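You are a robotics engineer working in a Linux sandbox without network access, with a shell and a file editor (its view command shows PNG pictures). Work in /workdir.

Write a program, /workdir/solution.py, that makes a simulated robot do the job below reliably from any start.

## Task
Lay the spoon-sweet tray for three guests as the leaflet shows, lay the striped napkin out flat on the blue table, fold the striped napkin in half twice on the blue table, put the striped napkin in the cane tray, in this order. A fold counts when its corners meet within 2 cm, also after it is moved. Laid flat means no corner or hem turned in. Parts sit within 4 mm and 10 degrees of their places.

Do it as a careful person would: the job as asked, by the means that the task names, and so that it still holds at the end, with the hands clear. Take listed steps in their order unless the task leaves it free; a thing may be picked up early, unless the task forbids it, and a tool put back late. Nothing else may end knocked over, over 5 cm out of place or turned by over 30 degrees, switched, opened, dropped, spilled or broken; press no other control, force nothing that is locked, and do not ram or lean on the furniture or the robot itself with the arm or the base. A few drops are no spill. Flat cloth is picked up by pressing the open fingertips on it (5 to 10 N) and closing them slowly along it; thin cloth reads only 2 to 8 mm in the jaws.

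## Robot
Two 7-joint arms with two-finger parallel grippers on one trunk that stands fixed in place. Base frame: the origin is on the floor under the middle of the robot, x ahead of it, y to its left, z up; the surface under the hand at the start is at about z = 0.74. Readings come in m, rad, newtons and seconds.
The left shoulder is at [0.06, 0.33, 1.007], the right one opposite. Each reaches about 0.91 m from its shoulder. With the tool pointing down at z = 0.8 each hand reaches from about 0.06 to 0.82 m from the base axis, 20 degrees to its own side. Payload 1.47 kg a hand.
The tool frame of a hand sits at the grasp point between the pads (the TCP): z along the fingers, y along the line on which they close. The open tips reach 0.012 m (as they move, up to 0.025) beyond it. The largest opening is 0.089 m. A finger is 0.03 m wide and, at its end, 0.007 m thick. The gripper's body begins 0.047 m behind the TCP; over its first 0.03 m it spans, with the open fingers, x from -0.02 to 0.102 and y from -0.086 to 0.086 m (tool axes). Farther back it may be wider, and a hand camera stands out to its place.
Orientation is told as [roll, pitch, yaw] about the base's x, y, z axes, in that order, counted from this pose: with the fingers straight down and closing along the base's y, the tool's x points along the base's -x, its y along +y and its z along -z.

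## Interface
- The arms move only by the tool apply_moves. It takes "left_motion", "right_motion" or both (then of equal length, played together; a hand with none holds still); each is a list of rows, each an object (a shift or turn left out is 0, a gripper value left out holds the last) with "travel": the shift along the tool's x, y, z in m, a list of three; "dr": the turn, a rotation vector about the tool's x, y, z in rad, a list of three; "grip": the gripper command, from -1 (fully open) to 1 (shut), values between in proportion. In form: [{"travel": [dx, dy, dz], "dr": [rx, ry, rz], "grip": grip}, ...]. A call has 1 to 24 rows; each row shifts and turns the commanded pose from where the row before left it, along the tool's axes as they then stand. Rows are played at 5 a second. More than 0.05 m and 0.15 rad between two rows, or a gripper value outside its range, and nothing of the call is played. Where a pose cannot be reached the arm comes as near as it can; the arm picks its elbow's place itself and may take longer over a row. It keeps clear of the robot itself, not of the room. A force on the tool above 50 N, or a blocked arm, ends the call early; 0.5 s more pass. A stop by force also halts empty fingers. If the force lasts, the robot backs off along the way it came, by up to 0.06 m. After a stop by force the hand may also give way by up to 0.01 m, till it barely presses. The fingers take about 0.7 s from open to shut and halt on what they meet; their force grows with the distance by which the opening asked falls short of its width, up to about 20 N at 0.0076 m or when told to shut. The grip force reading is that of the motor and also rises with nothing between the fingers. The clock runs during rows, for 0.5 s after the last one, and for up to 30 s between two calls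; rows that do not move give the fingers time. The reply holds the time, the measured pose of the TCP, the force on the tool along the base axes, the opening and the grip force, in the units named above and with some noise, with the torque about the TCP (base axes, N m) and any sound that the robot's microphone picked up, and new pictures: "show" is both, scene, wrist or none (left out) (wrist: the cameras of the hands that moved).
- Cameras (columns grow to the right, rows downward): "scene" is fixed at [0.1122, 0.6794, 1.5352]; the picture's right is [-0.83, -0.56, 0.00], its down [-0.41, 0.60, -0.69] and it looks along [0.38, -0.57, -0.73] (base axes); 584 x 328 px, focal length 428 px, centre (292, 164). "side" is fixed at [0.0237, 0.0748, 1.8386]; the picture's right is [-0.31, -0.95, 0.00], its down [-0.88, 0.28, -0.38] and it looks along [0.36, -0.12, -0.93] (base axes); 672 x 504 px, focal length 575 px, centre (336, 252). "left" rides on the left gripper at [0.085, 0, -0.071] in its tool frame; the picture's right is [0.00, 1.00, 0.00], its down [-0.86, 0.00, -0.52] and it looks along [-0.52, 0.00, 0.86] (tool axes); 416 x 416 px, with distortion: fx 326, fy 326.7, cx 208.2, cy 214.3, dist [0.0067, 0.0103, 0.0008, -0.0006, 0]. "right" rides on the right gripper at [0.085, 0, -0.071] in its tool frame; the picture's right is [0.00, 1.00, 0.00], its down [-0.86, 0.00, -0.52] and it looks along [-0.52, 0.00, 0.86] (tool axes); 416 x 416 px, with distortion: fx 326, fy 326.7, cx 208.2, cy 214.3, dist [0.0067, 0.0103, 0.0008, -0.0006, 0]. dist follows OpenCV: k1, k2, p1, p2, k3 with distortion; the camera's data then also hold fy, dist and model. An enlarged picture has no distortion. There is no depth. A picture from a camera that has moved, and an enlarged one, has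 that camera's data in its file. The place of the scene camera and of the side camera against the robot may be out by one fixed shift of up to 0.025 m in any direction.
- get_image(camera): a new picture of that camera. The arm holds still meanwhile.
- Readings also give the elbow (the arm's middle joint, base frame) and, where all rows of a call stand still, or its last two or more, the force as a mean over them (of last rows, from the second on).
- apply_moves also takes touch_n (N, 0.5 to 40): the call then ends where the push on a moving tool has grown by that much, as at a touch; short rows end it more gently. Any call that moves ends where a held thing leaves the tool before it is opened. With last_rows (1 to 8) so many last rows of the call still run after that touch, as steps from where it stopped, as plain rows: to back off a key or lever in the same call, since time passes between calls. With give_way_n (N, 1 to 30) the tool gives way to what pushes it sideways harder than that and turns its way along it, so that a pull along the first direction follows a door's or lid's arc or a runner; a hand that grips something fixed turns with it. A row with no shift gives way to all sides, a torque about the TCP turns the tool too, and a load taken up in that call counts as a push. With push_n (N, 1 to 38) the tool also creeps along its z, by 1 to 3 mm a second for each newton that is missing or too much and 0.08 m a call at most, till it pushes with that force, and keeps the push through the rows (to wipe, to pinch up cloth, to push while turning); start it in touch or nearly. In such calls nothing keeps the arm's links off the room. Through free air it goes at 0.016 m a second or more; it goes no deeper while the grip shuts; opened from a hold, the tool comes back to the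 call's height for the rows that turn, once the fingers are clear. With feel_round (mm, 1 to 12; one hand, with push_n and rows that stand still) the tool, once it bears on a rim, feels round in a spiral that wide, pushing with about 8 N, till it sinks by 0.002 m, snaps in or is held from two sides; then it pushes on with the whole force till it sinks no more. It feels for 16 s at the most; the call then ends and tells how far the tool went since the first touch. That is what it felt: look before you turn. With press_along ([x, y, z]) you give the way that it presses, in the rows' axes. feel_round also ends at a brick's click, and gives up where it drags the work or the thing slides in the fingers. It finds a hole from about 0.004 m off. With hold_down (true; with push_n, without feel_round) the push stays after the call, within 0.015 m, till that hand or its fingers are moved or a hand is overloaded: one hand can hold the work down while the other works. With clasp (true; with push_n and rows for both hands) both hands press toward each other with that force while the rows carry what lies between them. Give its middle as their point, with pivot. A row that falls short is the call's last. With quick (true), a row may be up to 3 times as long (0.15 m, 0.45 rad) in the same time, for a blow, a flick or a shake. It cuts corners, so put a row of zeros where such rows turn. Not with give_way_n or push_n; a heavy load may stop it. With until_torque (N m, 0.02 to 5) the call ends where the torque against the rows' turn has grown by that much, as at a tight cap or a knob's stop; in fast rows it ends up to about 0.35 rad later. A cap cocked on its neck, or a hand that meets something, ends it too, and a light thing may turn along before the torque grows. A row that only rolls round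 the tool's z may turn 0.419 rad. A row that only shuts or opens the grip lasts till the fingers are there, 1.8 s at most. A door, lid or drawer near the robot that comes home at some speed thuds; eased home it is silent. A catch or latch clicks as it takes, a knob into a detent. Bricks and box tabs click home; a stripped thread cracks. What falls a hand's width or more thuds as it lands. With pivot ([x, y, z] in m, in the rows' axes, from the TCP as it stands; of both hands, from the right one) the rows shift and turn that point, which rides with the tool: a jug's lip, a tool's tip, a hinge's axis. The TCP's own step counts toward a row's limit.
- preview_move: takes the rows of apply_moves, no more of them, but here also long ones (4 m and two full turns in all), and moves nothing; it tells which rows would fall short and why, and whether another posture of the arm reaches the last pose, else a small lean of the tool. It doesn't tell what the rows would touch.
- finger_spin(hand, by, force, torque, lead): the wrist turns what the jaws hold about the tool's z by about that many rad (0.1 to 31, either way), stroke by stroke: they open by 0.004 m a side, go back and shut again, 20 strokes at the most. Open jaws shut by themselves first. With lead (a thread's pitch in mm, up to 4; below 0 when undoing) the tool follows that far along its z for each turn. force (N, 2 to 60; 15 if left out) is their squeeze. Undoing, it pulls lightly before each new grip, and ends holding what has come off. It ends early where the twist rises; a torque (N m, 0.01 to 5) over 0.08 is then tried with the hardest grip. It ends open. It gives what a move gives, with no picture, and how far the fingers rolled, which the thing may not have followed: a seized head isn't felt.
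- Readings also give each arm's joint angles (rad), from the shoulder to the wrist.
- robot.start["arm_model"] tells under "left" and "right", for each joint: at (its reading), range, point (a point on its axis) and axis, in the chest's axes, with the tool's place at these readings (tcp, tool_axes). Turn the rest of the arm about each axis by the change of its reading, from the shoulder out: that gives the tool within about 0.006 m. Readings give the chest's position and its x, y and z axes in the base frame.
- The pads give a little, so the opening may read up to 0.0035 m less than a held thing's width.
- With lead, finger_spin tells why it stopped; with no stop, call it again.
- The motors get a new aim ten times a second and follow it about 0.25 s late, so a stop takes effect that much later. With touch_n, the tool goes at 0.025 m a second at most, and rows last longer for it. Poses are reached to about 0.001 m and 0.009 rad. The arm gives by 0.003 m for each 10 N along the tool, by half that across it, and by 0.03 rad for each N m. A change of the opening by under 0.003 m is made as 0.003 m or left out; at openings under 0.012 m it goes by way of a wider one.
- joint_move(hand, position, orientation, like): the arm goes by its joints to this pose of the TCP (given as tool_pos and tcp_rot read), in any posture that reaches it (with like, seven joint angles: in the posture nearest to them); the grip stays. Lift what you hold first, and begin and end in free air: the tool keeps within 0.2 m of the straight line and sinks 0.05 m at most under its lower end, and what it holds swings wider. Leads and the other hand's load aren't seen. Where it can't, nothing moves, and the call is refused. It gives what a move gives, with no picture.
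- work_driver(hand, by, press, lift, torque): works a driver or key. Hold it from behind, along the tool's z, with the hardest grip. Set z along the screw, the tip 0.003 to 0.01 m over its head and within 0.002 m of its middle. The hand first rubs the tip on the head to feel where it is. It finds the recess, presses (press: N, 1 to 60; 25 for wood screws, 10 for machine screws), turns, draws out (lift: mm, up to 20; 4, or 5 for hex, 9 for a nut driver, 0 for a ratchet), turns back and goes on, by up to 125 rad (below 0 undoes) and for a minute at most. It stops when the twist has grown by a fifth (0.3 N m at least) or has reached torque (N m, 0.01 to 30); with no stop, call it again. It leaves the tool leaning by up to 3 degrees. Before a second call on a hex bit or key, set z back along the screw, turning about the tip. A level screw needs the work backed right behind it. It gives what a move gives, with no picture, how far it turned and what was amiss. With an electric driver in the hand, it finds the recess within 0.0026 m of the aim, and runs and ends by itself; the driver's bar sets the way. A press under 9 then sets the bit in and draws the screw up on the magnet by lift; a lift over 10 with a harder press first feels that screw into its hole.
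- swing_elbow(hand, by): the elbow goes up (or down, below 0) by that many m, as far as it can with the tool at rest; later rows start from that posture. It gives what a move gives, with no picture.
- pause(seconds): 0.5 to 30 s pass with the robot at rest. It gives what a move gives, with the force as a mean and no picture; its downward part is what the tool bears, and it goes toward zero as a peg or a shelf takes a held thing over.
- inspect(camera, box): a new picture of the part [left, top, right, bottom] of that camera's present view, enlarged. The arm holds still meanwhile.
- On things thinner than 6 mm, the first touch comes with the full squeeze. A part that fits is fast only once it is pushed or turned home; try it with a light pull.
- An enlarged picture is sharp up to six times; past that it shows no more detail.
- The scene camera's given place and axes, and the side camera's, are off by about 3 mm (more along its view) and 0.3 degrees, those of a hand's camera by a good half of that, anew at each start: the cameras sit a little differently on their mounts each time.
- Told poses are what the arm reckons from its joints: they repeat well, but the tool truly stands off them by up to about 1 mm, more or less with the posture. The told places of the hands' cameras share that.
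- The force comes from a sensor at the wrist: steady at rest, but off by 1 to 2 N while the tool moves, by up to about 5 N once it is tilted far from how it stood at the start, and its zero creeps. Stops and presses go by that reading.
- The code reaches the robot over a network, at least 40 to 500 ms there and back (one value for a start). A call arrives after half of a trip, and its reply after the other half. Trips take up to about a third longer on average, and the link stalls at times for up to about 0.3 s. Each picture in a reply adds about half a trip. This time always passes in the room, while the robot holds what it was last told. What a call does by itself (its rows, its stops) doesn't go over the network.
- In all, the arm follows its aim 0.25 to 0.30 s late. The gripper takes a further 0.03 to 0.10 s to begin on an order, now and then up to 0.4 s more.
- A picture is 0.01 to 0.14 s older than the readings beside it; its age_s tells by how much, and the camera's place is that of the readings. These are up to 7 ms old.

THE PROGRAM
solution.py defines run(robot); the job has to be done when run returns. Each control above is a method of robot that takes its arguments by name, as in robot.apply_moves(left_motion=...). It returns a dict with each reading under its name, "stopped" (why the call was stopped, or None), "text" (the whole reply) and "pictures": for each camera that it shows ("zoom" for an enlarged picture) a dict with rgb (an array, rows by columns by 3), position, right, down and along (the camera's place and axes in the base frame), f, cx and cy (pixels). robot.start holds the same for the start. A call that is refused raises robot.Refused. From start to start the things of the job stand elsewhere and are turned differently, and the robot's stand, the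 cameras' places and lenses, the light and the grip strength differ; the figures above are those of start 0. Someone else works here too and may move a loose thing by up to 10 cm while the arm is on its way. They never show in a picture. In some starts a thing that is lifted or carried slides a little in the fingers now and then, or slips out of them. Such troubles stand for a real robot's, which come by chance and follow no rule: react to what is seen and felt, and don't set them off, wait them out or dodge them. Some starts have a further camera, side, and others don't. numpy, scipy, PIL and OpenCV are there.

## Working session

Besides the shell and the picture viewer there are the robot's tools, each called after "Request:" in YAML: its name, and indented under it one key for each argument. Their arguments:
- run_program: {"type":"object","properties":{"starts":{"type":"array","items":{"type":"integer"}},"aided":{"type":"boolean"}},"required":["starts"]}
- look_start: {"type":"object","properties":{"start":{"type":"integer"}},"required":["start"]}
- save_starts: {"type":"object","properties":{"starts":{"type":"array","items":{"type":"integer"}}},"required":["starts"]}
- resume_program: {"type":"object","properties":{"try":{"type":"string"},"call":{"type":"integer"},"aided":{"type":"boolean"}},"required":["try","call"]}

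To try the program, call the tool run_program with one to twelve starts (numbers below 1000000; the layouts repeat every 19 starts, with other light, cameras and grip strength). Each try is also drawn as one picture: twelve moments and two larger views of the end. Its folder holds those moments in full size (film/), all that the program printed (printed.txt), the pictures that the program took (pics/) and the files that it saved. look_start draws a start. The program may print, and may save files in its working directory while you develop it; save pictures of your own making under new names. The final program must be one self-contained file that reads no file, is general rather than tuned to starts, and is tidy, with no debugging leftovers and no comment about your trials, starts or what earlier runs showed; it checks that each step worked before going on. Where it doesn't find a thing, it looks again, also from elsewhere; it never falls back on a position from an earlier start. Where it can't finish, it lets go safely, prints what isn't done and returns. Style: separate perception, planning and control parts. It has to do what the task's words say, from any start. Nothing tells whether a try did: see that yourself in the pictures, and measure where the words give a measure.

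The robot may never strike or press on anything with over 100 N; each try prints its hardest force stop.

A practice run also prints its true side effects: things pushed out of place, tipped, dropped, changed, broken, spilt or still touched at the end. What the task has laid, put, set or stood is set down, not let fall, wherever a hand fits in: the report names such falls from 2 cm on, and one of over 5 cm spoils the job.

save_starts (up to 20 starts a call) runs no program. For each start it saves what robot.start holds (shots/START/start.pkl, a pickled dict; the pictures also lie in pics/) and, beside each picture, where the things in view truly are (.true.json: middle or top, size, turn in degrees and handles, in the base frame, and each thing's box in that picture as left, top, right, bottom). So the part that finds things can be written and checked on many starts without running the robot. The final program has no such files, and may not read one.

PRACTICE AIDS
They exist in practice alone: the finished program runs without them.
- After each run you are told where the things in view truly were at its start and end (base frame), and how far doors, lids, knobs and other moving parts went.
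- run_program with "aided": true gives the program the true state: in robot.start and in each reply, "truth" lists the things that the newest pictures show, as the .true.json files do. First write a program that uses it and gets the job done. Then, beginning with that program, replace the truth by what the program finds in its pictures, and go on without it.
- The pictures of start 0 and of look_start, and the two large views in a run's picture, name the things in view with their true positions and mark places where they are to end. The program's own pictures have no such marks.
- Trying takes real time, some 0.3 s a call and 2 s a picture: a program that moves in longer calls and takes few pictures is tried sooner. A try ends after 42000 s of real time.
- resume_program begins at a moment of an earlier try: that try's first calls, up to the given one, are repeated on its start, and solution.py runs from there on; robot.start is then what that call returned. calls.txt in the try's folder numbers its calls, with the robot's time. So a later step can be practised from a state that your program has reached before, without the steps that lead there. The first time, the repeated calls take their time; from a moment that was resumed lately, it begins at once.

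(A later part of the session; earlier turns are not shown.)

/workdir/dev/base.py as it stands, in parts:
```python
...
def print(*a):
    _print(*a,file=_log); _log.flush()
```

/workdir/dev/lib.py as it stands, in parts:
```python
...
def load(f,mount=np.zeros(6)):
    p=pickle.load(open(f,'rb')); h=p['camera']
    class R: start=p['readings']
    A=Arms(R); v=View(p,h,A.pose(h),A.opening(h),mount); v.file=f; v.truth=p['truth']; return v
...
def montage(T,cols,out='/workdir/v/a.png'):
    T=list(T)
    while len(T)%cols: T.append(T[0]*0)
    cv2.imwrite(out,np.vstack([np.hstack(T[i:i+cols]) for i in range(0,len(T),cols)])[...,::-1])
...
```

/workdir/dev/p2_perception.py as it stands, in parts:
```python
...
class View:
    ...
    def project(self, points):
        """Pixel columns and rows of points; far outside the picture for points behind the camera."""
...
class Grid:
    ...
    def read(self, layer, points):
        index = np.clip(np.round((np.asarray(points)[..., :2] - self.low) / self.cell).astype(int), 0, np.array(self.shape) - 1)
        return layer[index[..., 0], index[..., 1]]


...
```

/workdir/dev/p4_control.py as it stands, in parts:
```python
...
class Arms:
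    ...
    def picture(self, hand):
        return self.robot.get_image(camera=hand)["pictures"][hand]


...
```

```bash
cd /workdir/dev; cat p5_tray.py; sed -n 424,525p p2_perception.py
```

```text
SPIRAL = sorted(patch(np.arange(-3, 4) * 0.0015, np.arange(-1, 2) * 0.0016), key=lambda step: np.hypot(step[0], 0.9 * step[1]))
PROBES = [(step, 0.0) for count in (5, 9, 13) for step in SPIRAL[:count]]
DISH_PROBES = [(step, 0.0) for step in SPIRAL[:13]]
FORK_STIFFNESS, ROCKING_OPENING, FORK_LEAN_LIMIT = 4000, 0.036, 0.0075
FORK_PROBES = [(step, turn) for count in (5, 9, 13) for turn in (0.0, 0.2, -0.2) for step in SPIRAL[:count]]


@dataclass
class Hold:
    """A part in the jaws: where its foot and its outline are in the tool's frame."""
    part: Thing
    plan: Transfer
    grasp: Pose
    foot: np.ndarray
    outline: np.ndarray


class TrayLayer:
    """Sets the jar, the glasses, the dishes and the forks into the serving tray."""

    def __init__(self, bench):
        self.bench, self.arms, self.scene = bench, bench.arms, bench.scene
        self.fork_holds = {}

    def lay(self):
        for _ in range(3):
            for seat in SEATS:
                if seat not in self.scene.seated:
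                    persist(f"a {seat[0].name} is not in its pocket", self.seat_part, *seat, attempts=10)
            if self.all_seated():
                break
        else:
            raise Trouble("not all parts stay in their pockets")
        for slot in self.fork_order():
            persist("a fork is not in the rack", self.stand_fork, slot)
        self.straighten_forks()

    def all_seated(self):
        """Looks down on the tray from two sides. A part that neither view shows in its pocket is searched for anew."""
        bench, scene = self.bench, self.scene
        hand = max(HANDS, key=lambda hand: (hand in bench.calibrated, -dist(scene.tray.xy, SHOULDER[hand][:2])))
        bench.take_turn(hand)
        doubted = list(scene.seated)
        for turn in (0.0, 0.9, -0.9):
            bench.travel(hand, overview_pose(hand, scene.tray.xy, 0.33, turn), MAX_OPENING)
            view = bench.look(hand)
            scene.refresh(view, scene.tray)
            for seat in list(doubted):
                found = fit([view], scene.seat(*seat))
                note('CHECK', seat[0].name, (found.xy - scene.seat(*seat).xy) * 1000, found.score)
                if found.score > (0.75 if seat[0] is GLASS else 0.85) and dist(found.xy, scene.seat(*seat).xy) < 0.005:
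                    doubted.remove(seat)
            if not doubted:
                return True
        scene.seated = [seat for seat in scene.seated if seat not in doubted]
        bench.survey()
        return False

    def fork_order(self):
        """The rack's slots, beginning farthest from the camera, so that no fork hides the next slot."""
        scene = self.scene
        plan = plan_transfer(scene.block_fork(SLOTS[1]), scene.rack_fork(SLOTS[1]), scene.solids())
        return sorted(SLOTS, key=lambda slot: -scene.rack_fork(slot).xy @ heading(plan.place.yaw))

    def seat_part(self, kind, place):
        scene = self.scene
        for part in [part for part in scene.loose if part.kind in STOOD_UP]:
            self.stand_up(part)
        parts = [part for part in scene.loose if part.kind is kind]
        if not parts:
            self.bench.survey()
            raise Setback("it is not to be seen")
        part = min(parts, key=lambda part: (part.lift == 0, dist(part.xy, scene.tray.xy)))
        hold = self.pick(part, lambda: part, lambda: scene.seat(kind, place))
        scene.loose.remove(part)
        self.put(hold, lambda: scene.seat(kind, place))
        self.bench.let_go(hold.plan.hand, GRIPS[kind.name].opening(GRIPS[kind.name].room_after))
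        found = scene.seat(kind, place)
        seen = scene.refresh(self.bench.look(hold.plan.hand), found)
        note('SEATED', kind.name, (found.xy - scene.seat(kind, place).xy) * 1000, seen)
        if seen and (dist(found.xy, scene.seat(kind, place).xy) > 0.004 or kind is DISH and found.score < 0.75):
            scene.loose.append(found)
            raise Setback("it does not sit in it")
        scene.seated.append((kind, place))

    def stand_fork(self, slot):
        scene = self.scene
        if not scene.forks_in_block:
            raise Trouble("a fork is not in the rack: none is left in the block")
        source = min(scene.forks_in_block, key=lambda slot: (slot == SLOTS[1], scene.block_fork(slot).xy[0]))
        hold = self.pick(scene.block, lambda: scene.block_fork(source), lambda: scene.rack_fork(slot))
        scene.forks_in_block.remove(source)
        self.put(hold, lambda: scene.rack_fork(slot))
        self.arms.set_opening([hold.plan.hand], GRIPS["fork"].opening(GRIPS["fork"].room_after), rows=4)
        self.fork_holds[slot] = hold
        self.rock_fork(slot)
        scene.forks_in_rack.append(slot)

    def rocking_pose(self, slot):
        """The pose with the fingertips beside the top of a fork in the rack."""
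        hold, fork = self.fork_holds[slot], self.scene.rack_fork(slot)
        return grasp_pose(fork, self.held_over(hold, fork, 0.0).yaw, hold.plan.tilt).moved(up=0.02)

    def rock_fork(self, slot):
        """Nudges a fork's handle until the slot stops it, which turns the tines square.
        Then nudges it back a little past upright, where it rests against the slot's side."""
        arms, hand, middle = self.arms, self.fork_holds[slot].plan.hand, self.rocking_pose(slot)
        across = unit(middle.R[:2, 1])

        def push(shift):
            arms.play({hand: arms.rows({hand: [middle.moved(across * shift)]}, 0.02, ROCKING_OPENING)[hand] + [STILL] * 3})
            return (arms.pose(hand).xy - middle.xy) @ across, arms.force(hand)[:2] @ across

        push(0.0)
        _, free = push(0.011)
        for shift in np.arange(0.0175, 0.028, 0.0008):
            reached, force = push(shift)
            if free - force > 1.2:
                break
        else:
            self.bench.let_go(hand, ROCKING_OPENING)
            raise Trouble("a fork does not stand in the rack")
        back = reached - (free - force) / FORK_STIFFNESS - ROCKING_OPENING - 0.0009
        push(back + 0.004)
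        if push(back + 0.0003)[0] > back + 0.0009:
            push(back + 0.0003)
        note('ROCK', 1000 * (back + ROCKING_OPENING + 0.0009), free - force, 1000 * ((arms.pose(hand).xy - middle.xy) @ across - back))
        arms.go(hand, arms.pose(hand).moved(across * 0.001, 0.016), speed=0.01)
        self.bench.let_go(hand, ROCKING_OPENING)

    def straighten_forks(self):
        """Looks down on the rack, and rocks those forks again that lean too far."""
        bench, scene = self.bench, self.scene
        hand = self.fork_holds[scene.forks_in_rack[-1]].plan.hand
        for _ in range(4):
            bench.take_turn(hand)
            bench.travel(hand, overview_pose(hand, scene.rack().xy, 0.31), MAX_OPENING)
            view = bench.look(hand)
            scene.refresh(view, scene.tray, least_shift=0.004)
            scene.align_tray(view, scene.rack())
            leaning = [slot for slot in SLOTS if scene.fork_lean(view, slot) > FORK_LEAN_LIMIT]
            if not leaning:
                return
            for slot in leaning:
                hand = self.fork_holds[slot].plan.hand
                bench.take_turn(hand)
                bench.travel(hand, self.rocking_pose(slot).moved(up=0.04), ROCKING_OPENING)
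                self.rock_fork(slot)

    def stand_up(self, part):
        """Lays a fallen part down where there is room round it, grips it aslant, and turns it onto its foot."""
        arms, bench, scene, grip = self.arms, self.bench, self.scene, GRIPS[part.kind.name]
        hand, place = righting_place(part, scene)
        note('RIGHT', hand, place.xy, place.yaw)
        for other in [other for other in scene.loose if other is not part and other.kind not in STOOD_UP]:
            if part.gap(other.corners()).min() < 0.03 and plan_transfer(part, place, scene.solids()).cost > 20:
                self.move(other, Thing(other.kind, bare_spot(other.xy, 0.08, scene)))
                hand, place = righting_place(part, scene)
        self.move(part, place)
        bench.take_turn(hand)
        astride, opening = grasp_pose(part, place.yaw + np.pi, 0.0), grip.opening(0.012)
        bench.travel(hand, astride.moved(up=HOVER), opening)
        arms.go(hand, astride.moved(up=0.04))
        if arms.go(hand, astride, touch_n=8) != "done":
            arms.go(hand, astride.moved(up=HOVER))
            bench.survey()
            raise Setback("the fingers met something")
        top_ahead = self.widens_ahead(hand, place.yaw) if part.kind is FALLEN_GLASS else np.cos(part.yaw - place.yaw) > 0
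        aslant, upright = righting_poses(part, place.yaw, top_ahead)
        arms.go(hand, aslant, speed=0.06, opening=opening)
        arms.set_opening([hand], 0.03, rows=6)
        note('ASLANT', top_ahead, arms.opening(hand))
        if arms.opening(hand) > 0.035:
            arms.go(hand, aslant.at_height(0.07), upright.moved(up=0.03), speed=0.06)
            arms.go(hand, upright.moved(up=-0.015), speed=0.01, touch_n=3)
        bench.let_go(hand, opening)
        scene.loose[scene.loose.index(part)] = Thing(STOOD_UP[part.kind], upright.xy)

    def widens_ahead(self, hand, way):
        """Feels at two places whether a glass between the fingers grows wider along a way, toward its mouth."""
        arms, pose, widths = self.arms, self.arms.pose(hand), []
        for along in (-0.011, 0.011):
            arms.go(hand, pose.moved(along * heading(way)), speed=0.06)
            arms.set_opening([hand], 0.03, rows=6)
            widths.append(arms.opening(hand))
            arms.set_opening([hand], 0.058, rows=3)
        note('WIDTHS', np.array(widths) * 1000)
        return widths[1] > widths[0]

    def move(self, part, goal):
        """Takes a loose part to another place on the table."""
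        hold = self.pick(part, lambda: part, lambda: goal)
        self.scene.loose.remove(part)
        pose = self.held_over(hold, goal, 0.0)
        self.set_down(hold, pose, 0.0)
        part.xy, part.yaw, part.lift = goal.xy, part.yaw + pose.yaw - hold.grasp.yaw, 0.0
        self.scene.loose.append(part)

    def hover_over(self, mark, part, goal):
        """Plans a part's transfer and brings the open hand over it, again if a close look shows things moved."""
        bench, scene = self.bench, self.scene
        grip = GRIPS[part().kind.name]
        for _ in range(4):
            plan = plan_transfer(part(), goal(), scene.solids())
            note('PLAN', part().kind.name, plan)
            planned = [thing.xy for thing in scene.standing()]
            bench.take_turn(plan.hand)
            bench.calibrate(plan.hand, scene.tray)
            bench.travel(plan.hand, plan.pick.moved(up=HOVER), grip.opening(grip.room_before))
            view = bench.look(plan.hand)
            if not scene.refresh(view, mark):
                bench.survey()
                raise Setback("it is not where it was")
            for thing in scene.loose:
                if thing is not mark and dist(thing.xy, mark.xy) < 0.15 and view.sees(thing.corners()) > 0.8:
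                    scene.refresh(view, thing)
            if max(dist(xy, thing.xy) for xy, thing in zip(planned, scene.standing())) < 0.012:
                return plan
        raise Setback("it is never found where it was last seen")

    def pick(self, mark, part, goal):
        """Grips a part, whose place follows from the `mark`; `part` and `goal` tell where they are now."""
        arms, plan = self.arms, self.hover_over(mark, part, goal)
        part, hand = part(), plan.hand
        grip = GRIPS[part.kind.name]
        yaw = plan.pick.yaw + (wrap(part.yaw - plan.pick.yaw, np.pi) if part.kind.period else 0)
        grasp = grasp_pose(part, yaw, plan.tilt)
        above = grasp.moved(up=part.kind.height - grip.tips_at + 0.006)
        arms.go(hand, above)
        arms.settle(hand, above, tolerance=0.001)
        if arms.go(hand, grasp, touch_n=8) != "done":
            arms.go(hand, grasp.moved(up=HOVER))
            raise Setback("the fingers met something")
        arms.settle(hand, grasp)
        arms.set_opening([hand], max(grip.width - 0.009, 0), rows=5)
        if not grip.holds(arms.opening(hand)):
            self.bench.let_go(hand, grip.opening(grip.room_before))
            raise Setback("the jaws missed it")
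        grasp = arms.pose(hand)
        return Hold(part, plan, grasp, (lifted(part.xy, part.lift) - grasp.p) @ grasp.R * [1, 0, 1],
                    (part.corners() - grasp.p) @ grasp.R)

    def in_hand(self, hold):
        """The held part as it stands now."""
        pose = self.arms.pose(hold.plan.hand)
        foot = pose.p + pose.R @ hold.foot
        return Thing(hold.part.kind, foot[:2], pose.yaw, foot[2] - TABLE_Z)

    def check_hold(self, hold):
        """Gives up a part that has left the jaws, and sets one back that has slid far in them."""
        hand = hold.plan.hand
        if not GRIPS[hold.part.kind.name].holds(self.arms.opening(hand)):
            self.arms.rest()
            if self.arms.squeeze(hand) > 4:
                self.put_back(hold)
            self.bench.survey()
            raise Setback("it slipped in the fingers")

    def held_over(self, hold, goal, height, offset=(0.0, 0.0), turn=0.0):
        """The pose that holds a part's foot at a height over its goal, offset along the tool's level axes and turned."""
        yaw = hold.plan.place.yaw + (wrap(goal.yaw - hold.plan.place.yaw, np.pi) if goal.kind.period else 0)
        pose = Pose([0, 0, 0], yaw + turn, heading(yaw + turn) * hold.plan.tilt)
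        return pose.at(lifted(goal.xy + turn2(yaw) @ offset, height) - pose.R @ hold.foot)

    def sight_tines(self, hold):
        """Holds a fork over the bare table to see where its foot is, since it turns easily between the pads."""
        hand, pose = hold.plan.hand, self.arms.pose(hold.plan.hand)
        sight = pose.R @ (hold.foot - CAMERA_AT)
        to_table = pose.R @ hold.foot - 0.13 * sight / sight[2]
        spot = bare_spot(pose.xy + to_table[:2], 0.06, self.scene)
        for ahead in (0.0, 0.025, -0.025):
            self.bench.travel(hand, pose.at(lifted(spot + (ahead, 0.0), 0) - to_table), load=hold.outline)
            self.check_hold(hold)
            foot = fork_foot(self.bench.look(hand), hold.foot)
            if foot is not None:
                hold.foot = foot * (1, 0.4, 1)
                break
        note('TINES', hold.foot * 1000)

    def aim(self, hold, goal, rim):
        """Holds a part over its goal as a close look shows it; looks from higher up if the tray is not there."""
        bench, scene, hand = self.bench, self.scene, hold.plan.hand
        if hold.part.kind is FORK:
            self.sight_tines(hold)
        for rise in (0.13, 0.2, None):
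            bench.travel(hand, self.held_over(hold, goal(), rim + 0.06), load=hold.outline)
            self.check_hold(hold)
            landmark = scene.rack() if goal().kind is FORK else Thing(POCKET[goal().kind.name], goal().xy)
            if scene.align_tray(bench.look(hand), landmark, self.in_hand(hold)) or not rise:
                return
            bench.travel(hand, self.held_over(hold, goal(), rim + rise), load=hold.outline)
            scene.refresh(bench.look(hand), scene.tray, [self.in_hand(hold)], least_shift=0.008)

    def probe(self, hold, start, lowest):
        """Lowers a part from a pose until it touches. Gives its foot's height then, or None without a touch."""
        arms, hand = self.arms, hold.plan.hand
        touched = arms.go(hand, start, touch_n=5) != "done"
        if not touched:
            arms.settle(hand, start, hold.foot)
            down = lowest - self.in_hand(hold).lift
            touched = arms.go(hand, arms.pose(hand).moved(up=down), speed=0.007, touch_n=3) != "done"
        return self.in_hand(hold).lift if touched else None

    def put(self, hold, goal):
        """Carries a part to its goal and lowers it, at places round about while it meets the rim.
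        A part may have slid in the jaws, so a step between two touches tells the floor as well as its height does."""
        arms, hand = self.arms, hold.plan.hand
        rim, floor = RACK_TOP if hold.part.kind is FORK else CORK_TOP, goal().lift
        arms.go(hand, arms.pose(hand).moved(up=0.045), speed=0.08)
        self.check_hold(hold)
        pattern = {FORK: FORK_PROBES, DISH: DISH_PROBES}.get(hold.part.kind, PROBES)
        probes, touches, clear = list(pattern), [], rim + 0.012
        for count in range(len(pattern)):
            offset, turn = probe = probes.pop(0)
            if not touches or not offset.any() and (hold.part.kind is FORK or count == 5):
                self.aim(hold, goal, rim)
            depth = self.probe(hold, self.held_over(hold, goal(), clear, offset, turn), floor - 0.005)
            note('DOWN', hold.part.kind.name, count, offset * 1000, turn, depth or 0.0)
            self.check_hold(hold)
            if depth is None or depth > rim + 0.018:
                arms.go(hand, arms.pose(hand).moved(up=0.03), speed=0.05)
                probes, touches = list(pattern), []
                continue
            if depth < 0.4 * rim + 0.6 * floor or any((rim - floor) / 2 < other - depth < rim - floor + 0.003 for other, _ in touches):
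                return
            if hold.part.kind is FORK and len(touches) > 1 and all(abs(other - depth) < 0.0015 for other, _ in touches[:2]):
                hold.foot[2], depth, touches = hold.foot[2] + depth - rim, rim, [(rim, probe)]
            lower = [spot for other, spot in touches if depth - other > (rim - floor) / 2]
            probes = lower[:1] + probes
            touches = [(depth, probe)] + ([] if lower else touches)
            clear = depth + 0.004 + (rim - floor) * (depth < floor + 0.018)
            arms.go(hand, arms.pose(hand).moved(up=clear - depth), speed=0.05)
        self.put_back(hold)
        self.bench.survey()
        raise Setback("it does not go in")

    def set_down(self, hold, pose, lift):
        """Lowers a part by touch onto ground of a height, from over a pose, and lets go of it."""
        hand, grip = hold.plan.hand, GRIPS[hold.part.kind.name]
        self.arms.go(hand, self.arms.pose(hand).moved(up=0.04), speed=0.08)
        self.bench.travel(hand, pose.moved(up=0.06), load=hold.outline + (0, 0, 0.04))
        if self.arms.squeeze(hand) < 4:
            self.bench.survey()
            raise Setback("it slipped out of the fingers")
        self.probe(hold, pose.moved(up=0.03), lift - 0.005)
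        self.bench.let_go(hand, grip.opening(grip.room_after))

    def put_back(self, hold):
        """Sets a part down where it was taken from."""
        part = hold.part
        self.set_down(hold, hold.grasp, part.lift)
        if part.kind is FORK:
            self.scene.forks_in_block.insert(0, min(SLOTS, key=lambda slot: dist(self.scene.block.outward(slot), part.xy)))
    def standing(self):
        """The things that stand on the table itself."""
        return [thing for thing in (self.tray, self.basket, self.leaflet, self.block, *self.loose) if thing]

    def upright(self):
        """The parts that can hide something of the tray or the fork block."""
        return (self.loose + [self.seat(*seat) for seat in self.seated]
                + [self.block_fork(slot) for slot in self.forks_in_block if self.block]
                + [self.rack_fork(slot) for slot in self.forks_in_rack])

    def solids(self):
        """All that a hand has to keep clear of."""
        solids = self.upright() + [thing for thing in (self.tray, self.block, self.basket) if thing]
        if self.tray:
            solids.append(self.rack())
        if self.leaflet:
            solids += [Thing(Kind("leaflet", (0.1 - 0.015 * step, 0.215), 0.0, 0.046 * (step + 1)),
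                             self.leaflet.outward((0.015 * step, 0)), self.leaflet.yaw) for step in range(6)]
        return solids

    def missing(self, kind):
        """How many parts of a kind are neither seated nor found elsewhere."""
        kinds = [seat[0] for seat in self.seated] + [STOOD_UP.get(part.kind, part.kind) for part in self.loose]
        return len(POCKETS[kind.name]) - kinds.count(kind)

    def credible(self, part):
        """Tells a true part from a chance likeness and from its picture on the leaflet."""
        return part.score > 0.62 and not (self.leaflet and self.leaflet.gap(part.xy) < 0.03)

    def survey(self, views, strays):
        """Finds all things anew in views from high up, if asked also parts in odd places. Tells whether nothing is missing."""
        def best(kind, cell, count=1, yaws=None):
            return find(views, kind, Grid(*self.AREA, cell), self.table, count, yaws, self.standing())

        self.table = find_table(views, Grid(*self.AREA, 0.004))
        known, self.loose = (self.tray, self.basket, self.leaflet, self.block), []
        self.tray = self.block = self.basket = self.leaflet = None
        near = None if known[0] is None else known[0].yaw + np.arange(-1, 1, 0.03)
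        self.tray = (best(TRAY, 0.003, yaws=near) or known[:1])[0]
        self.basket = (best(BASKET, 0.003) or known[1:2])[0]
        self.leaflet = (find(views, LEAFLET, Grid(*self.BACK, 0.004), None, 1, np.arange(-0.8, 0.8, 0.025), self.standing())
                        or known[2:3])[0]
        near = None if known[3] is None else known[3].yaw + np.arange(-1.5, 1.5, 0.06)
        self.block = (best(BLOCK, 0.002, yaws=near) or known[3:])[0]
        for kind in (JAR, DISH, GLASS):
            found = [part for part in best(kind, 0.0015, self.missing(kind) + 1) if self.credible(part)] if self.missing(kind) else []
            self.loose += found[:self.missing(kind)]
        cloth = Cloth(views, Grid(*self.AREA, 0.002), self)
        self.napkin = cloth.centre if cloth.found else self.napkin
        if not all((self.tray, self.basket, self.block, cloth.found)):
            return False
        for kind in (JAR, DISH, GLASS):
            if strays and self.missing(kind):
                self.loose += self.stray(views, kind)
        return len(self.loose) + len(self.seated) == len(SEATS)

    def stray(self, views, kind):
        """The likeliest part of a kind that has fallen over or has come to stand on the tray, if there is one."""
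        views = [view.without([solid for solid in self.solids() if solid is not self.tray]) for view in views]
        area, tray = Grid(*self.AREA, 0.0015), Grid.around(self.tray.xy, 0.18, 0.0015)
        found = find(views, kind, tray, self.tray, taken=self.upright(), lift=(POCKET_FLOOR + CORK_TOP) / 2)
        if kind is GLASS:
            found += find_fallen_glass(views, area, self.tray, self.table)
        if kind is JAR:
            found += find(views, FALLEN_JAR, area, self.table, 3, taken=[Thing(NAPKIN, self.napkin)])
            found += find(views, FALLEN_JAR, tray, self.tray, lift=CORK_TOP)
        note('STRAY', [(t.kind.name, t.xy, round(t.yaw, 2), round(t.match, 2), round(t.score, 2)) for t in found])
        return sorted(filter(self.credible, found), key=lambda part: part.score)[-1:]

    def refresh(self, view, thing, held=(), least_shift=0.0):
        """Brings a thing up to date from a close view, also if it was moved. Tells whether it was found.
        From a view that is too poor for fine work, shifts under `least_shift` are not believed."""
        views = [view.without([other for other in (*self.upright(), *held) if other is not thing])]
        if thing.kind is FALLEN_GLASS:
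            found = (find_fallen_glass(views, Grid.around(thing.xy, 0.18, 0.0015), self.tray, self.table) or [replace(thing, score=0)])[0]
        else:
            found = fit(views, thing, (0.009, 0.004, 0.002))
        if found.score < 0.7 and thing.kind not in STOOD_UP:
            yaws = thing.yaw + np.arange(-0.8, 0.8, 0.03) if thing.kind.period else None
            grid = Grid.around(thing.xy, 0.15 + np.hypot(*thing.kind.half), 0.003 if thing.kind.half[0] > 0.05 else 0.0015)
            others = [other for other in self.standing() if other is not thing]
            found = max([found, *find(views, thing.kind, grid, self.table, 1, yaws, others)], key=lambda t: t.score)
        note('   refresh', thing.kind.name, found.xy, found.xy - thing.xy, found.yaw - thing.yaw, found.score)
        thing.score, seen = found.score, found.score >= (0.3 if thing.kind is FALLEN_JAR else 0.5)
        if seen and dist(found.xy, thing.xy) >= least_shift:
            thing.xy, thing.yaw, thing.lift = found.xy, found.yaw, found.lift
        return seen

    def fork_lean(self, view, slot):
        """How far beside its slot a view from above shows the top of a fork in the rack."""
        fork = self.rack_fork(slot)
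        tops = find([view], FORK_TOP, Grid.around(fork.xy, 0.022, 0.0005), Thing(Kind("lane", (0.0, 0.007), 0.0, 0.0), fork.xy, fork.yaw), lift=fork.lift)
        note('LEAN', slot[0], [(1000 * fork.inward(top.xy), top.match, top.score) for top in tops])
        return max([abs(fork.inward(top.xy)[1]) for top in tops], default=0.0)

    def align_tray(self, view, landmark, *held):
        """Shifts the tray by what a view shows of one of its pockets or its rack. Tells whether that was seen."""
        found = fit([view.without([*self.upright(), *held])], landmark, (0.006, 0.003, 0.0015), UNTURNED)
        note('   align', (found.xy - landmark.xy) * 1000, found.score)
        if found.score >= 0.65:
            self.tray.xy = self.tray.xy + found.xy - landmark.xy
        return found.score >= 0.65
```

```bash
cd /workdir/dev; grep -n -E 'SETBACK|TROUBLE|STRAY|SEATED|RIGHT|stopped' ../runs/067_start307/log.txt | head -24 | cut -c1-220
```

```text
72:SEATED jar [-0.6567  0.1114] True
82:  #66 t121/230 put<_put2<seat_part L P(0.4711 0.4847 h0.1155 y3.50 l0.00,0.00) F[0.1,0.5,0.1] w0.0384 g0 stopped in row 3 (left hand): the held thing left the tool; the commanded p
137:STRAY [('glass', array([0.463 , 0.3659]), np.float64(0.0), np.float64(0.17), np.float64(0.44)), ('fallen glass', array([0.4965, 0.4285]), np.float64(2.01), np.float32(0.24), 0.8)]
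139:SETBACK it slipped in the fingers
140:RIGHT left [0.5486 0.1   ] -1.94
159:SETBACK the jaws missed it
160:RIGHT left [0.5486 0.1   ] -1.94
175:SETBACK the jaws missed it
176:RIGHT left [0.5486 0.1   ] -1.94
241:SEATED glass [ 0.5049 -0.415 ] True
269:SEATED glass [-0.0884  0.0168] True
294:SEATED glass [-0.5616  0.3293] True
319:SEATED dish [0.3618 1.7857] True
347:SEATED dish [-0.0868  1.3034] True
360:  #292 t488/599 travel<aim<put L P(0.4714 0.1090 h0.1446 y2.72 l-0.00,0.00) F[0.4,0.4,0.1] w0.0493 g0 heard: thud stopped in row 4 (left hand): the held thing left the tool; the commanded p
413:STRAY []
415:SETBACK it slipped in the fingers
468:STRAY []
470:SETBACK it is not to be seen
523:STRAY []
525:SETBACK it is not to be seen
576:STRAY []
578:SETBACK it is not to be seen
631:STRAY []
```

```bash
cd /workdir/dev; cat t66.py; python3 t60.py '067*' 1 | cut -c1-150 | head -50
```

```text
# changes of the truth between pictures, with the stops in between
import sys,re; sys.path.insert(0,'/workdir/dev')
from lib import *
d='/workdir/runs/'+sys.argv[1]; lo,hi=int(sys.argv[2]),int(sys.argv[3]); seen={}
for l in open(d+'/log.txt'):
    m=re.match(r'  #(\d+) ',l)
    if m: n=int(m[1])
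    if n>hi: break
    if m and ' pic ' in l:
        p=pickle.load(open(d+'/c%03d.pkl'%n,'rb')); new=[]
        for t in p['truth'] or []:
            if 'centre' not in t or 'napkin' in t['name']: continue
            k=(tuple(t['centre']),t['tilt']); old=seen.setdefault(t['name'],[])
            if not any(dist(k[0],o[0])<0.0025 and abs(k[1]-o[1])<4 for o in old): old.append(k); new.append('%s %s t%d y%d'%(t['name'].split()[-1],t['centre'],t['tilt'],t['yaw']))
        if new and n>=lo: print('#',n,p['chain'][1],*new)
    elif n>=lo and (l.startswith(('PLAN','SETB','SEATED','mount')) or 'heard' in l or 'stopped' in l and 'touch' not in l or m and max(abs(float(x)) for f in re.findall(r'F\[(.*?)\]',l) or ['0'] for x in f.split(','))>6): print(l.rstrip()[:190])
303 l2.0 r2.0 edge
   0 -144 -137  -2|  130 -130  -1| -132  133  -7|  136  132  -1| 
   H -142    3 117|  132    1 113| -132   15 119|  135    4 124| e12 16
   R -144 -119  -2|  131 -116  -3| -135 -118  -1|  135 -122  -1| e7 9 #720
303 l2.0 r2.0 edge
   0 -137 -131  -9|  124 -130  -8| -133  136  -1|  135  136  -1| 
   H -139   -0 115|  124  -15 116| -137    5 122|  136   -7 124| e9 16
   R -137 -118 -10|  125 -114 -11| -136 -122  -6|  138 -121  -3| e6 17 #914
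304 l2.0 r2.0 edge
   0 -137 -136  -1|  140 -136  -1| -133  137  -1|  125  133  -8| 
   H -137   -9 118|  140   -9 122| -139   -8 121|  124    1 121| e4 19
   R -135 -122  -5|  143 -120  -4| -137 -123  -5|  131 -121  -1| e2 12 #430
304 l2.0 r4.0 edge
   0 -129 -134  -1|  137 -134  -1| -140  136  -2|  125  133  -7| 
   H -128   -5 120|  142   -9 119| -136   16 121|  126    2 120| e19 22
   R -131 -121  -6|  142 -121  -4| -141 -122  -3|  131 -122  -1| e10 11 #559
304 l2.0 r2.0 edge
   0 -140 -136  -1|  134 -136  -6| -129  132  -1|  136  132  -1| 
   H -140  -17 119|  136  -14 119| -132    5 119|  132   11 120| e23 25
   R -139 -119  -3|  137 -121  -6| -132 -118  -3|  138 -116  -5| e5 7 #756
304 l2.0 r3.6 edge
   0 -142 -131  -5|  129 -135  -1| -131  136  -3|  141  136  -1| 
   H -141   -7 118|  131  -12 120| -132    2 122|  138  -14 123| e8 13
   R -143 -120  -7|  130 -121  -4| -138 -117  -1|  137 -124  -3| e8 8 #876
305 l2.0 r2.0 edge
   0 -142 -135  -1|  134 -135  -1| -129  138  -2|  137  136  -1| 
   H -141   -7 117|  134  -10 118| -128   10 122|  136  -10 125| e7 22
   R -140 -121  -1|  136 -117  -5| -130 -122  -1|  142 -121  -6| e7 10 #724
305 l2.0 r2.0 edge
   0 -136 -136  -1|  140 -135  -1| -132  135  -6|  140  138  -4| 
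   H -138   -9 119|  137    2 119| -130    7 122|  140    4 126| e8 18
   R -138 -119  -3|  138 -122  -3| -133 -120  -1|  140 -123  -1| e3 5 #971
306 l1.9 r1.9 edge
   0 -134 -134  -3|  141 -135  -1| -137  139  -7|  131  137  -7| 
   H -136    3 118|  138    5 121| -139   17 123|  128    2 126| e12 15
   R -137 -119  -7|  140 -121  -3| -139 -122  -1|  134 -122  -3| e6 7 #540
306 l5.6 r1.9 edge
   0 -129 -131  -4|  140 -132  -4| -135  138  -3|  136  139  -1| 
   H -132    6 114|  138    6 123| -139   13 122|  135   11 127| e7 13
   R -131 -118  -8|  140 -122  -5| -138 -122  -1|  138 -124  -1| e5 11 #656
307 l1.9 r3.5 edge
   0 -133 -134  -1|  141 -134  -3| -136  135  -1|  137  135  -1| 
   H -135  -10 120|  139  -19 118| -139   -1 124|  134  -12 123| e10 11
   R -132 -120  -2|  140 -118 -10| -137 -122  -1|  139 -119  -2| e5 8 #962
307 l1.9 r1.9 edge
   0 -132 -140  -2|  128 -132 -21| -128  132 -11|  139  130  -1| 
   H -138    0 112|  121  -27 113| -132   16 105|  132  -10 119| e18 21
   R -137 -118  -1|  124 -113 -24| -141  -98  -1|  131 -115  -8| e18 20 #1207
308 l2.1 r2.1 edge
   0 -138 -136  -1|  136 -134  -4| -133  136  -6|  136  138  -4| 
```

```bash
cd /workdir/dev; python3 t60.py '06[67]*' 1 | grep ' R ' | sed -E 's/.* e([0-9]+) ([0-9]+).*/\1,\2/' | tr '\n' ' '; echo; python3 t66.py 067_start307 280 330; python3 - <<'E'
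from lib import *
d='/workdir/runs/067_start307'; T=[]
for f in sorted(glob.glob(d+'/c3[0-3]*.pkl')):
    v=load(f); u=v.project(np.array([0.288,0.007,0.755]))
    if (u>25).all() and (u<391).all():
        u=u.astype(int); im=cv2.copyMakeBorder(v.picture['rgb'],70,70,70,70,0)[u[1]:u[1]+140,u[0]:u[0]+140]; T.append(cv2.resize(im,(280,280),interpolation=cv2.INTER_CUBIC)); print(f[-8:],u)
montage(T,len(T))
E
grep -n "^def find(" -A42 p2_perception.py
```

```text
6,10 1,15 5,10 6,13 4,10 7,8 4,16 7,11 3,8 4,10 8,8 5,9 7,9 7,9 4,10 7,9 6,17 2,12 10,11 5,7 8,8 7,10 3,5 6,7 5,11 5,8 18,20 5,8 11,13 6,7 11,20 6,14 6,8 11,11 1,21 2,11 4,13 8,18 4,17 3,9 12,16 
# 281 seat_part dish [0.588, 0.344, 0.764] t0 y-57
SEATED dish [-0.0868  1.3034] True
PLAN dish Transfer(hand='left', tilt=0.0, pick=P(0.4409 0.0663 h0.0395 y2.53 l-0.00,0.00), place=P(0.6517 0.3423 h0.0475 y3.82 l-0.00,-0.00), cost=np.float64(1.7212930899096066))
  #292 t488/599 travel<aim<put L P(0.4714 0.1090 h0.1446 y2.72 l-0.00,0.00) F[0.4,0.4,0.1] w0.0493 g0 heard: thud stopped in row 4 (left hand): the held thing left the tool; the commanded p
# 297 survey dish [0.368, 0.029, 0.756] t180 y81
c301.pkl [339 366]
c316.pkl [ 33 365]
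c318.pkl [ 55 191]
c324.pkl [343 240]
258:def find(views, kind, grid, ground, count=1, yaws=None, taken=(), lift=0.0):
259-    """The places on a ground, best first, where a kind's edges and colour match and no `taken` thing stands."""
260-    edges = kind.edges[:2]
261-    coolest, warmest = (-3.0, 3.0) if kind is GLASS and lift else kind.warmth
262-    if yaws is None:
263-        yaws = np.arange(0, max(kind.period, 1e-6), 1.5 * grid.cell / (np.hypot(*kind.half) + kind.radius))
264-    fields = [edge_field(views, grid, edge, lift) for edge in edges]
265-    top = colour_field(views, grid, lift + kind.height, lambda c: (c @ WARMTH > coolest) & (c @ WARMTH < warmest))
266-    spots = np.mgrid[-1:1:7j, -1:1:7j].reshape(2, -1).T * (0.7 * np.array(kind.half) + 0.55 * kind.radius)
267-    best, best_yaw = np.zeros(grid.shape), np.zeros(grid.shape)
268-    for yaw in yaws:
269-        turn = turn2(yaw)
270-        score = sum(gather(steps[..., axis], edge.points @ turn.T, edge.normals @ turn[axis], grid.cell)
271-                    for edge, steps in zip(edges, fields) for axis in (0, 1)) / len(edges)
272-        score *= gather(top, spots @ turn.T, 1.0, grid.cell)
273-        best_yaw[score > best] = yaw
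274-        best = np.maximum(best, score)
275-    if ground:
276-        best[ground.gap(grid.xy) > 0.005] = 0
277-    found = []
278-    while len(found) < count:
279-        for thing in (*taken, *found[-1:]):
280-            best[thing.gap(grid.xy) < 0.7 * (min(kind.half) + kind.radius)] = 0
281-        cell = np.unravel_index(best.argmax(), grid.shape)
282-        if best[cell] < kind.least_match * (0.65 if lift else 1):
283-            break
284-        found.append(fit(views, Thing(kind, grid.xy[cell], best_yaw[cell], lift)))
285-        found[-1].match = best[cell]
286-    return found
287-
288-
289-def find_fallen_glass(views, grid, tray, table):
290-    """Where light streaks run side by side for the length of a glass and no farther, on the table or on the tray."""
291-    def band(layer, yaw, first, last):
292-        return gather(layer, patch(np.arange(first, last, 0.002), np.linspace(-0.02, 0.02, 21)) @ turn2(yaw).T, 1.0, grid.cell)
293-
294-    gap = tray.gap(grid.xy)
295-    warm = ndimage.binary_dilation(colour_field(views, grid, 0.022, lambda colour: colour @ WARMTH > 0.5) > 0.3, iterations=3)
296-    streaks = streak_field(views, grid, 0.022 + CORK_TOP * (gap < 0)) * (table.gap(grid.xy) < -0.005) * ((gap < -0.008) | ~warm)
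297-    best, found = FALLEN_GLASS.least_match, []
298-    for yaw in np.arange(0, np.pi, np.pi / 36):
299-        along = (streaks * np.exp(-2j * yaw)).real.astype(np.float32)
300-        halves = band(along, yaw, -0.035, 0.0), band(along, yaw, 0.001, 0.036)
```

View /workdir/v/a.png

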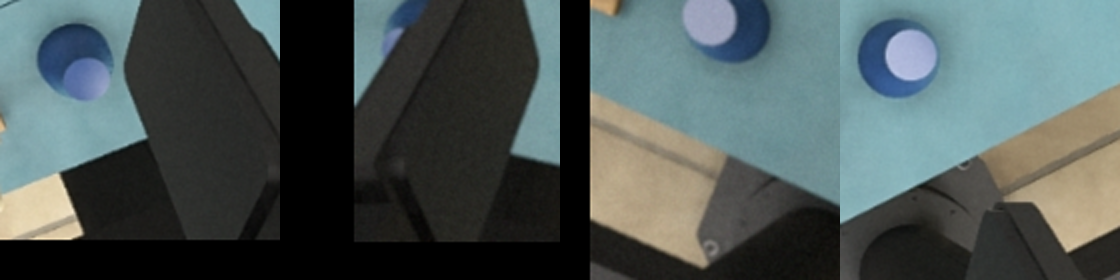

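```bash
cd /workdir/dev; python3 t60.py '06[3-7]*' 1 | python3 -c "
import sys,re
B=sys.stdin.read().split('\n'); n=0
for i,l in enumerate(B):
    m=re.search(r' R .* e(\d+) (\d+)',l)
    if m:
        n+=1
        if max(int(m[1]),int(m[2]))>=15: print(B[i-3][:22],re.sub(' +',' ',B[i-2]),'\n       ',re.sub(' +',' ',l))
print(n)"
```

```text
264 l2.0 r3.6 table  0 -141 -132 -1| 133 -134 -1| -121 131 -16| 138 137 -6|  
         R -143 -119 -1| 131 -122 -6| -119 -104 0| 138 -118 -1| e9 28 #141
267 l2.1 r3.6 edge  0 -138 -135 -2| 137 -138 -1| -135 132 -1| 137 136 -1|  
         R -135 -102 -7| 140 -111 -3| -140 -116 -5| 133 -122 -1| e13 15 #461
270 l2.0 r2.0 edge  0 -130 -123 -11| 135 -137 -5| -142 135 -8| 131 136 -2|  
         R -128 -111 -16| 139 -120 -7| -139 -121 -1| 137 -120 -1| e6 21 #255
276 l2.0 r2.0 table  0 -142 -130 -3| 126 -126 -9| -135 139 -1| 137 136 -3|  
         R -142 -120 -8| 126 -116 -13| -138 -116 -2| 137 -117 -1| e8 16 #346
279 l1.9 r1.9 table  0 -141 -132 -7| 131 -135 -1| -137 132 -6| 140 136 -1|  
         R -136 -117 -5| 139 -101 -2| -128 -82 -1| 133 -119 -1| e19 36 #126
292 l2.0 r2.0 edge  0 -137 -134 -1| 134 -131 -8| -133 136 -6| 136 135 -6|  
         R -138 -120 -2| 132 -114 -14| -138 -120 -1| 136 -120 -1| e1 15 #642
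297 l3.1 r1.9 edge  0 -137 -127 -1| 133 -129 -10| -137 133 -5| 135 134 -8|  
         R -134 -117 -2| 135 -112 -15| -134 -121 -2| 139 -118 -1| e4 16 #892
303 l2.0 r2.0 edge  0 -137 -131 -9| 124 -130 -8| -133 136 -1| 135 136 -1|  
         R -137 -118 -10| 125 -114 -11| -136 -122 -6| 138 -121 -3| e6 17 #914
307 l1.9 r1.9 edge  0 -132 -140 -2| 128 -132 -21| -128 132 -11| 139 130 -1|  
         R -137 -118 -1| 124 -113 -24| -141 -98 -1| 131 -115 -8| e18 20 #1207
313 l1.9 r1.9 slot  0 -132 -133 -1| 142 -128 -10| -136 135 -2| 130 134 -14|  
         R -126 -121 -2| 140 -111 -20| -137 -120 -1| 137 -115 -1| e11 20 #673
315 l2.0 r2.0 slot  0 -126 -134 -9| 137 -138 -1| -136 132 -8| 140 134 -7|  
         R -121 -113 -16| 140 -118 -2| -134 -119 -1| 141 -118 -1| e1 21 #696
317 l1.9 r1.9 slot  0 -136 -136 -3| 134 -126 -13| -131 136 -3| 142 136 -3|  
         R -132 -125 -5| 135 -115 -15| -127 -120 -1| 146 -117 -1| e8 18 #526
317 l1.9 r1.9 slot  0 -138 -130 -1| 132 -133 -1| -136 137 -2| 136 139 -3|  
         R -130 -117 -27| 138 -118 -3| -131 -100 -25| 138 -121 -1| e4 17 #743
318 l3.5 r1.9 slot  0 -139 -134 -2| 134 -126 -10| -127 137 -5| 141 139 -4|  
         R -139 -123 -3| 132 -115 -12| -127 -121 -1| 143 -119 -1| e12 16 #804
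63
```

```bash
cd /workdir/dev; for s in 305 315; do n=$(grep 'TRAY DONE' ../runs/067_start$s/log.txt | awk '{print $3}'); echo == $s $n; python3 t66.py 067_start$s $n 2000 | grep '^# ' | grep -v -E '^# [0-9]+ [a-z_]+ tray \[[0-9.]+, -' | cut -c1-260; done
```

```text
== 305 613
# 832 view fork [0.59, 0.053, 0.808] t5 y-98
# 867 view tray [0.63, 0.166, 0.761] t0 y-101 glass [0.66, 0.135, 0.786] t0 y-54 dish [0.593, 0.148, 0.764] t0 y-103 fork [0.576, 0.076, 0.808] t0 y79 glass [0.674, 0.199, 0.786] t0 y99 dish [0.617, 0.277, 0.764] t0 y-65 fork [0.569, 0.053, 0.808] t0 y-101 gla
# 885 view tray [0.632, 0.17, 0.761] t0 y-101 glass [0.663, 0.139, 0.786] t0 y-53 dish [0.596, 0.152, 0.764] t0 y-103 fork [0.583, 0.078, 0.808] t6 y79 glass [0.676, 0.203, 0.786] t0 y100 dish [0.618, 0.281, 0.764] t0 y-64 fork [0.571, 0.056, 0.808] t6 y-101 g
# 903 view fork [0.579, 0.08, 0.808] t1 y79 fork [0.583, 0.104, 0.808] t0 y-101
# 919 view tray [0.63, 0.174, 0.761] t0 y-102 glass [0.66, 0.143, 0.786] t0 y-54 dish [0.592, 0.156, 0.764] t0 y-103 fork [0.578, 0.084, 0.808] t6 y78 glass [0.674, 0.206, 0.786] t0 y99 dish [0.617, 0.285, 0.764] t0 y-65 fork [0.574, 0.061, 0.808] t6 y-102 gla
# 936 view tray [0.627, 0.174, 0.761] t0 y-103 glass [0.657, 0.142, 0.786] t0 y-55 dish [0.589, 0.157, 0.764] t0 y-104 fork [0.574, 0.084, 0.808] t6 y77 glass [0.671, 0.205, 0.786] t0 y98 fork [0.561, 0.063, 0.808] t6 y-103 fork [0.572, 0.11, 0.808] t6 y-103 j
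== 315 535
# 993 view tray [0.491, 0.076, 0.761] t0 y97 glass [0.453, 0.098, 0.786] t0 y152 dish [0.537, -0.022, 0.764] t0 y157 fork [0.519, 0.18, 0.808] t6 y97 glass [0.46, 0.033, 0.786] t0 y130 dish [0.522, 0.105, 0.764] t0 y139 fork [0.522, 0.156, 0.808] t6 y-83 glass
```

```bash
cd /workdir/dev; f(){ awk -v lo=$2 -v hi=$3 '/^  #/{n=substr($1,2)+0} n>=lo&&n<=hi' ../runs/$1/log.txt | grep -v -E 'touch_down|rise<|park<|travel<view| pic |^EDGE' | sed -E 's/ t[0-9]+\/[0-9]+//; s/0\.([0-9]{3})[0-9]/.\1/g; s/ l-?0\.0[01],-?0\.0[01]//g' | cut -c1-230; }; declare -f f > f.sh; grep SITE ../runs/067_start305/log.txt; f 067_start305 849 867; grep SITE ../runs/067_start315/log.txt; f 067_start315 975 993; python3 t83.py 6 230 '067_start305:832,849,867,885,903' '067_start315:975'
```

```text
SITE [ 0.488 -0.14 ] -0.0
SNAP view 849 share 1.01 box [278 282] d 6 T 0.95 [258, 257, 277, 269, 379, 371] z [15  8  3  1]
  #850 travel<come_over<pinch_up R P(.606 -.238 h.129 y4.76) F[0.1,-0.4,0.0] w.037 g0
  #851 travel<come_over<pinch_up L P(.598 .012 h.127 y1.62) F[-0.1,0.3,-0.9] w.037 g0
  #853 come_over<pinch_up<spread L P(.599 .011 h.045 y1.62) F[-1.1,0.5,2.6] w.037 g0 R P(.606 -.239 h.042 y4.77) F[-0.4,0.0,0.5] w.037 g0
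  #858 work_jaws<pinch_up<spread L P(.584 .011 h.045 y1.62 l0.02,-0.00) F[3.3,0.8,5.3] w.000 g22 R P(.589 -.240 h.025 y4.76) F[1.3,-0.1,4.9] w.002 g28
PINCH l0.0 r2.0 .000 Style(opening=0.038, push=6, cover=0.55, inset=0.0, turn=0.0)
  #863 work_jaws<undo_pinches<pinch_up L P(.602 .012 h.043 y1.62 l0.02,-0.00) F[-1.3,0.4,2.1] w.037 g0 R P(.608 -.240 h.025 y4.76) F[-0.2,-0.6,1.2] w.038 g0
SETBACK the jaws missed it
SNAP view 867 share 1.01 box [279 283] d 6 T 0.95 [261, 257, 276, 270, 378, 373] z [14  4  3  1]
SITE [ 0.416 -0.292] 0.5
  #975 travel<come_over<pinch_up L P(.422 -.090 h.132 y1.38) F[1.1,0.0,0.3] w.037 g0
  #977 come_over<pinch_up<spread L P(.420 -.089 h.043 y1.38) F[0.8,-0.3,0.5] w.037 g0 R P(.380 -.306 h.041 y1.38) F[-0.3,-0.9,0.2] w.038 g0
  #980 work_jaws<pinch_up<spread L P(.437 -.095 h.025 y1.38) F[-1.3,-1.4,5.1] w.004 g4 R P(.399 -.310 h.025 y1.38) F[-1.9,-0.3,6.2] w.002 g28
PINCH l4.8 r2.0 0.005 Style(opening=0.038, push=6, cover=0.55, inset=0.0, turn=0.0)
  #981 trace<_tr<spread L P(.549 -.092 h.264 y2.06) F[0.9,-0.2,-0.1] w.002 g28 R P(.653 -.289 h.264 y2.05) F[-0.4,-1.1,0.0] w.002 g28
  #982 stretch<spread<flatten L P(.540 -.078 h.264 y2.06) F[1.5,-1.3,0.1] w.002 g27 R P(.662 -.303 h.265 y2.06) F[-0.8,0.8,-0.1] w.002 g28 touch
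SPAN .220 .256 1.4723
  #983 trace<_tr<spread L P(.274 -.226 h.030 y2.06) F[0.9,-0.4,2.5] w.002 g28 R P(.394 -.446 h.029 y2.06) F[-0.2,-0.5,-0.1] w.002 g28
  #986 work_jaws<undo_pinches<spread L P(.250 -.239 h.026 y2.06) F[0.9,-0.1,-0.1] w.054 g0 R P(.370 -.459 h.025 y2.07) F[-0.3,-0.4,0.1] w.054 g0
UNWIND left [-1.019, -0.431, 0.026, 2.079, 0.01, 1.497, -0.044]
  #992 unwind<view<_timed_view R P(.405 -.292 h.362 y3.25 l0.34,0.04) F[-0.1,-0.8,0.1] w.088 g0
UNWIND right [0.065, -0.723, 0.031, 2.379, 0.03, 1.145, -0.023]
SNAP view 993 share 1.00 box [273 280] d 11 T 0.95 [261, 265, 268, 265, 379, 369] z [1 7 1 4]
WIPE left Flaw(xy=array([ 0.233 , -.225]), outward=array([-.848,  .528]), depth=np.float64(.01113708498984762)) 0.016Traceback (most recent call last):
  File "/workdir/dev/t83.py", line 8, in <module>
    v=load(f'{d}/c{n:03d}.pkl'); t=[t for t in v.truth or [] if t['name']=='striped napkin']
  File "/workdir/dev/lib.py", line 7, in load
    p=pickle.load(open(f,'rb')); h=p['camera']
                  ~~~~^^^^^^^^
FileNotFoundError: [Errno 2] No such file or directory: '/workdir/runs/067_start315/c975.pkl'
```

```bash
cd /workdir/dev; cat t77.py | head -30; for d in ../runs/067*; do echo ${d: -3} $(grep -E '^FORKS end' $d/log.txt | sed -E "s/.*\] \[//; s/[][',]//g; s/yaw/w/g; s/tilt/t/g") '|' $(grep -E '^ROCK' $d/log.txt | awk '{printf "%.1f/%.1f/%.1f ",$2,$3,$4}'); done
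```

```text
# fork rocking: travel back (minus opening) vs outcome
import re,glob,numpy as np
out=[]
for d in sorted(glob.glob('/workdir/runs/06[56]*')):
    rows=[]; prev=set()
    L=open(d+'/log.txt').read().split('\n')
    for l in L:
        m=re.match(r'  #\d+ \S+ (\S+) [LR] P\((\S+) (\S+) h(\S+) y(\S+) l(\S+),(\S+)\) F\[(.*?)\] w(\S+)',l)
        if m and ('rock' in m[1]) and float(m[4])<0.125: rows.append((float(m[2]),float(m[3]),float(m[5]),*eval(m[8])[:2],float(m[9]),float(m[6]),float(m[7])))
        if l.startswith('FORKS held'): rows=[]
        if l.startswith('FORKS done') and rows:
            R=np.array(rows); rows=[]; a=np.array([-np.sin(R[0,2]),np.cos(R[0,2])]); s=(R[:,:2]-R[0,:2])@a*1000; f=-(R[:,3:5]-R[0,3:5])@a
            k=s.argmax(); stop=s[k]-f[k]/4; back=s[k:].min(); w=R[k+1,5]*1000
            cur=re.findall(r"'x(\S+) y(\S+) yaw\S+ tilt(\d+)'",l); cur={round(float(x)/24):(y,t) for x,y,t in cur}
            new=[v for kk,v in cur.items() if kk not in prev]; prev=set(cur)
            sign=1
            if new: out.append((round(stop-back-w,1),d[-3:],new[0][1],'lean%.1f'%np.hypot(*R[0,6:8])))
for o in sorted(out): print(*o,end=' | ')
303 x-1 y1.4 w0 t3 x-25 y1.4 w0 t2 x24 y0.5 w0 t1 | 21.0/1.6/0.4 20.9/2.7/0.3 22.1/2.8/0.7 21.5/1.5/0.6
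304 x-23 y2.0 w0 t2 x1 y2.2 w0 t2 x24 y2.5 w0 t1 | 20.6/1.5/-0.0 20.6/2.4/0.5 20.8/2.6/0.3
305 x-25 y1.7 w0 t2 x1 y2.2 w0 t1 x25 y1.6 w0 t1 | 20.0/2.3/0.5 19.9/2.7/0.8 20.1/1.8/0.5
306 x-24 y1.8 w0 t2 x0 y1.1 w0 t2 x24 y1.7 w0 t3 | 21.3/2.3/-0.2 21.2/1.9/-0.0 20.9/2.6/-0.1
307 |
308 x-24 y2.0 w0 t2 x1 y2.8 w0 t2 x25 y2.8 w0 t2 | 21.5/1.8/0.5 21.6/1.5/0.7 21.5/2.0/0.2
310 x-1 y-3.4 w0 t2 x-25 y-3.0 w0 t2 x24 y-3.8 w0 t3 | 19.4/3.0/0.5 19.6/2.8/-0.3 19.8/3.0/0.2 19.5/2.5/0.5
313 x-24 y-2.4 w0 t2 x1 y-2.3 w0 t2 x24 y-1.5 w0 t2 | 21.9/2.6/0.5 21.8/3.1/0.6 21.7/1.3/-0.0
314 x-1 y0.5 w0 t1 x-25 y-2.2 w0 t2 x24 y-1.8 w0 t2 | 22.2/1.5/0.4 22.1/3.2/0.4 22.1/1.7/0.5 22.2/1.9/-0.4 17.1/2.7/0.4 22.6/3.5/-0.0 23.3/1.7/0.6 21.7/1.3/0.7
315 x-25 y-2.6 w0 t1 x0 y-3.3 w0 t2 x25 y-3.0 w0 t3 | 21.1/2.5/0.8 20.6/1.2/-0.0 21.2/2.8/0.4 20.9/2.0/-0.2
317 x-24 y-2.0 w0 t2 x0 y1.9 w0 t2 x23 y1.9 w0 t2 | 21.6/2.7/0.2 21.9/2.1/0.6 21.7/2.4/0.1 22.0/2.8/0.1
318 x-24 y1.9 w0 t2 x0 y1.6 w0 t1 x24 y1.2 w0 t1 | 19.2/2.2/0.5 19.6/2.3/0.6 19.8/2.4/0.4
```

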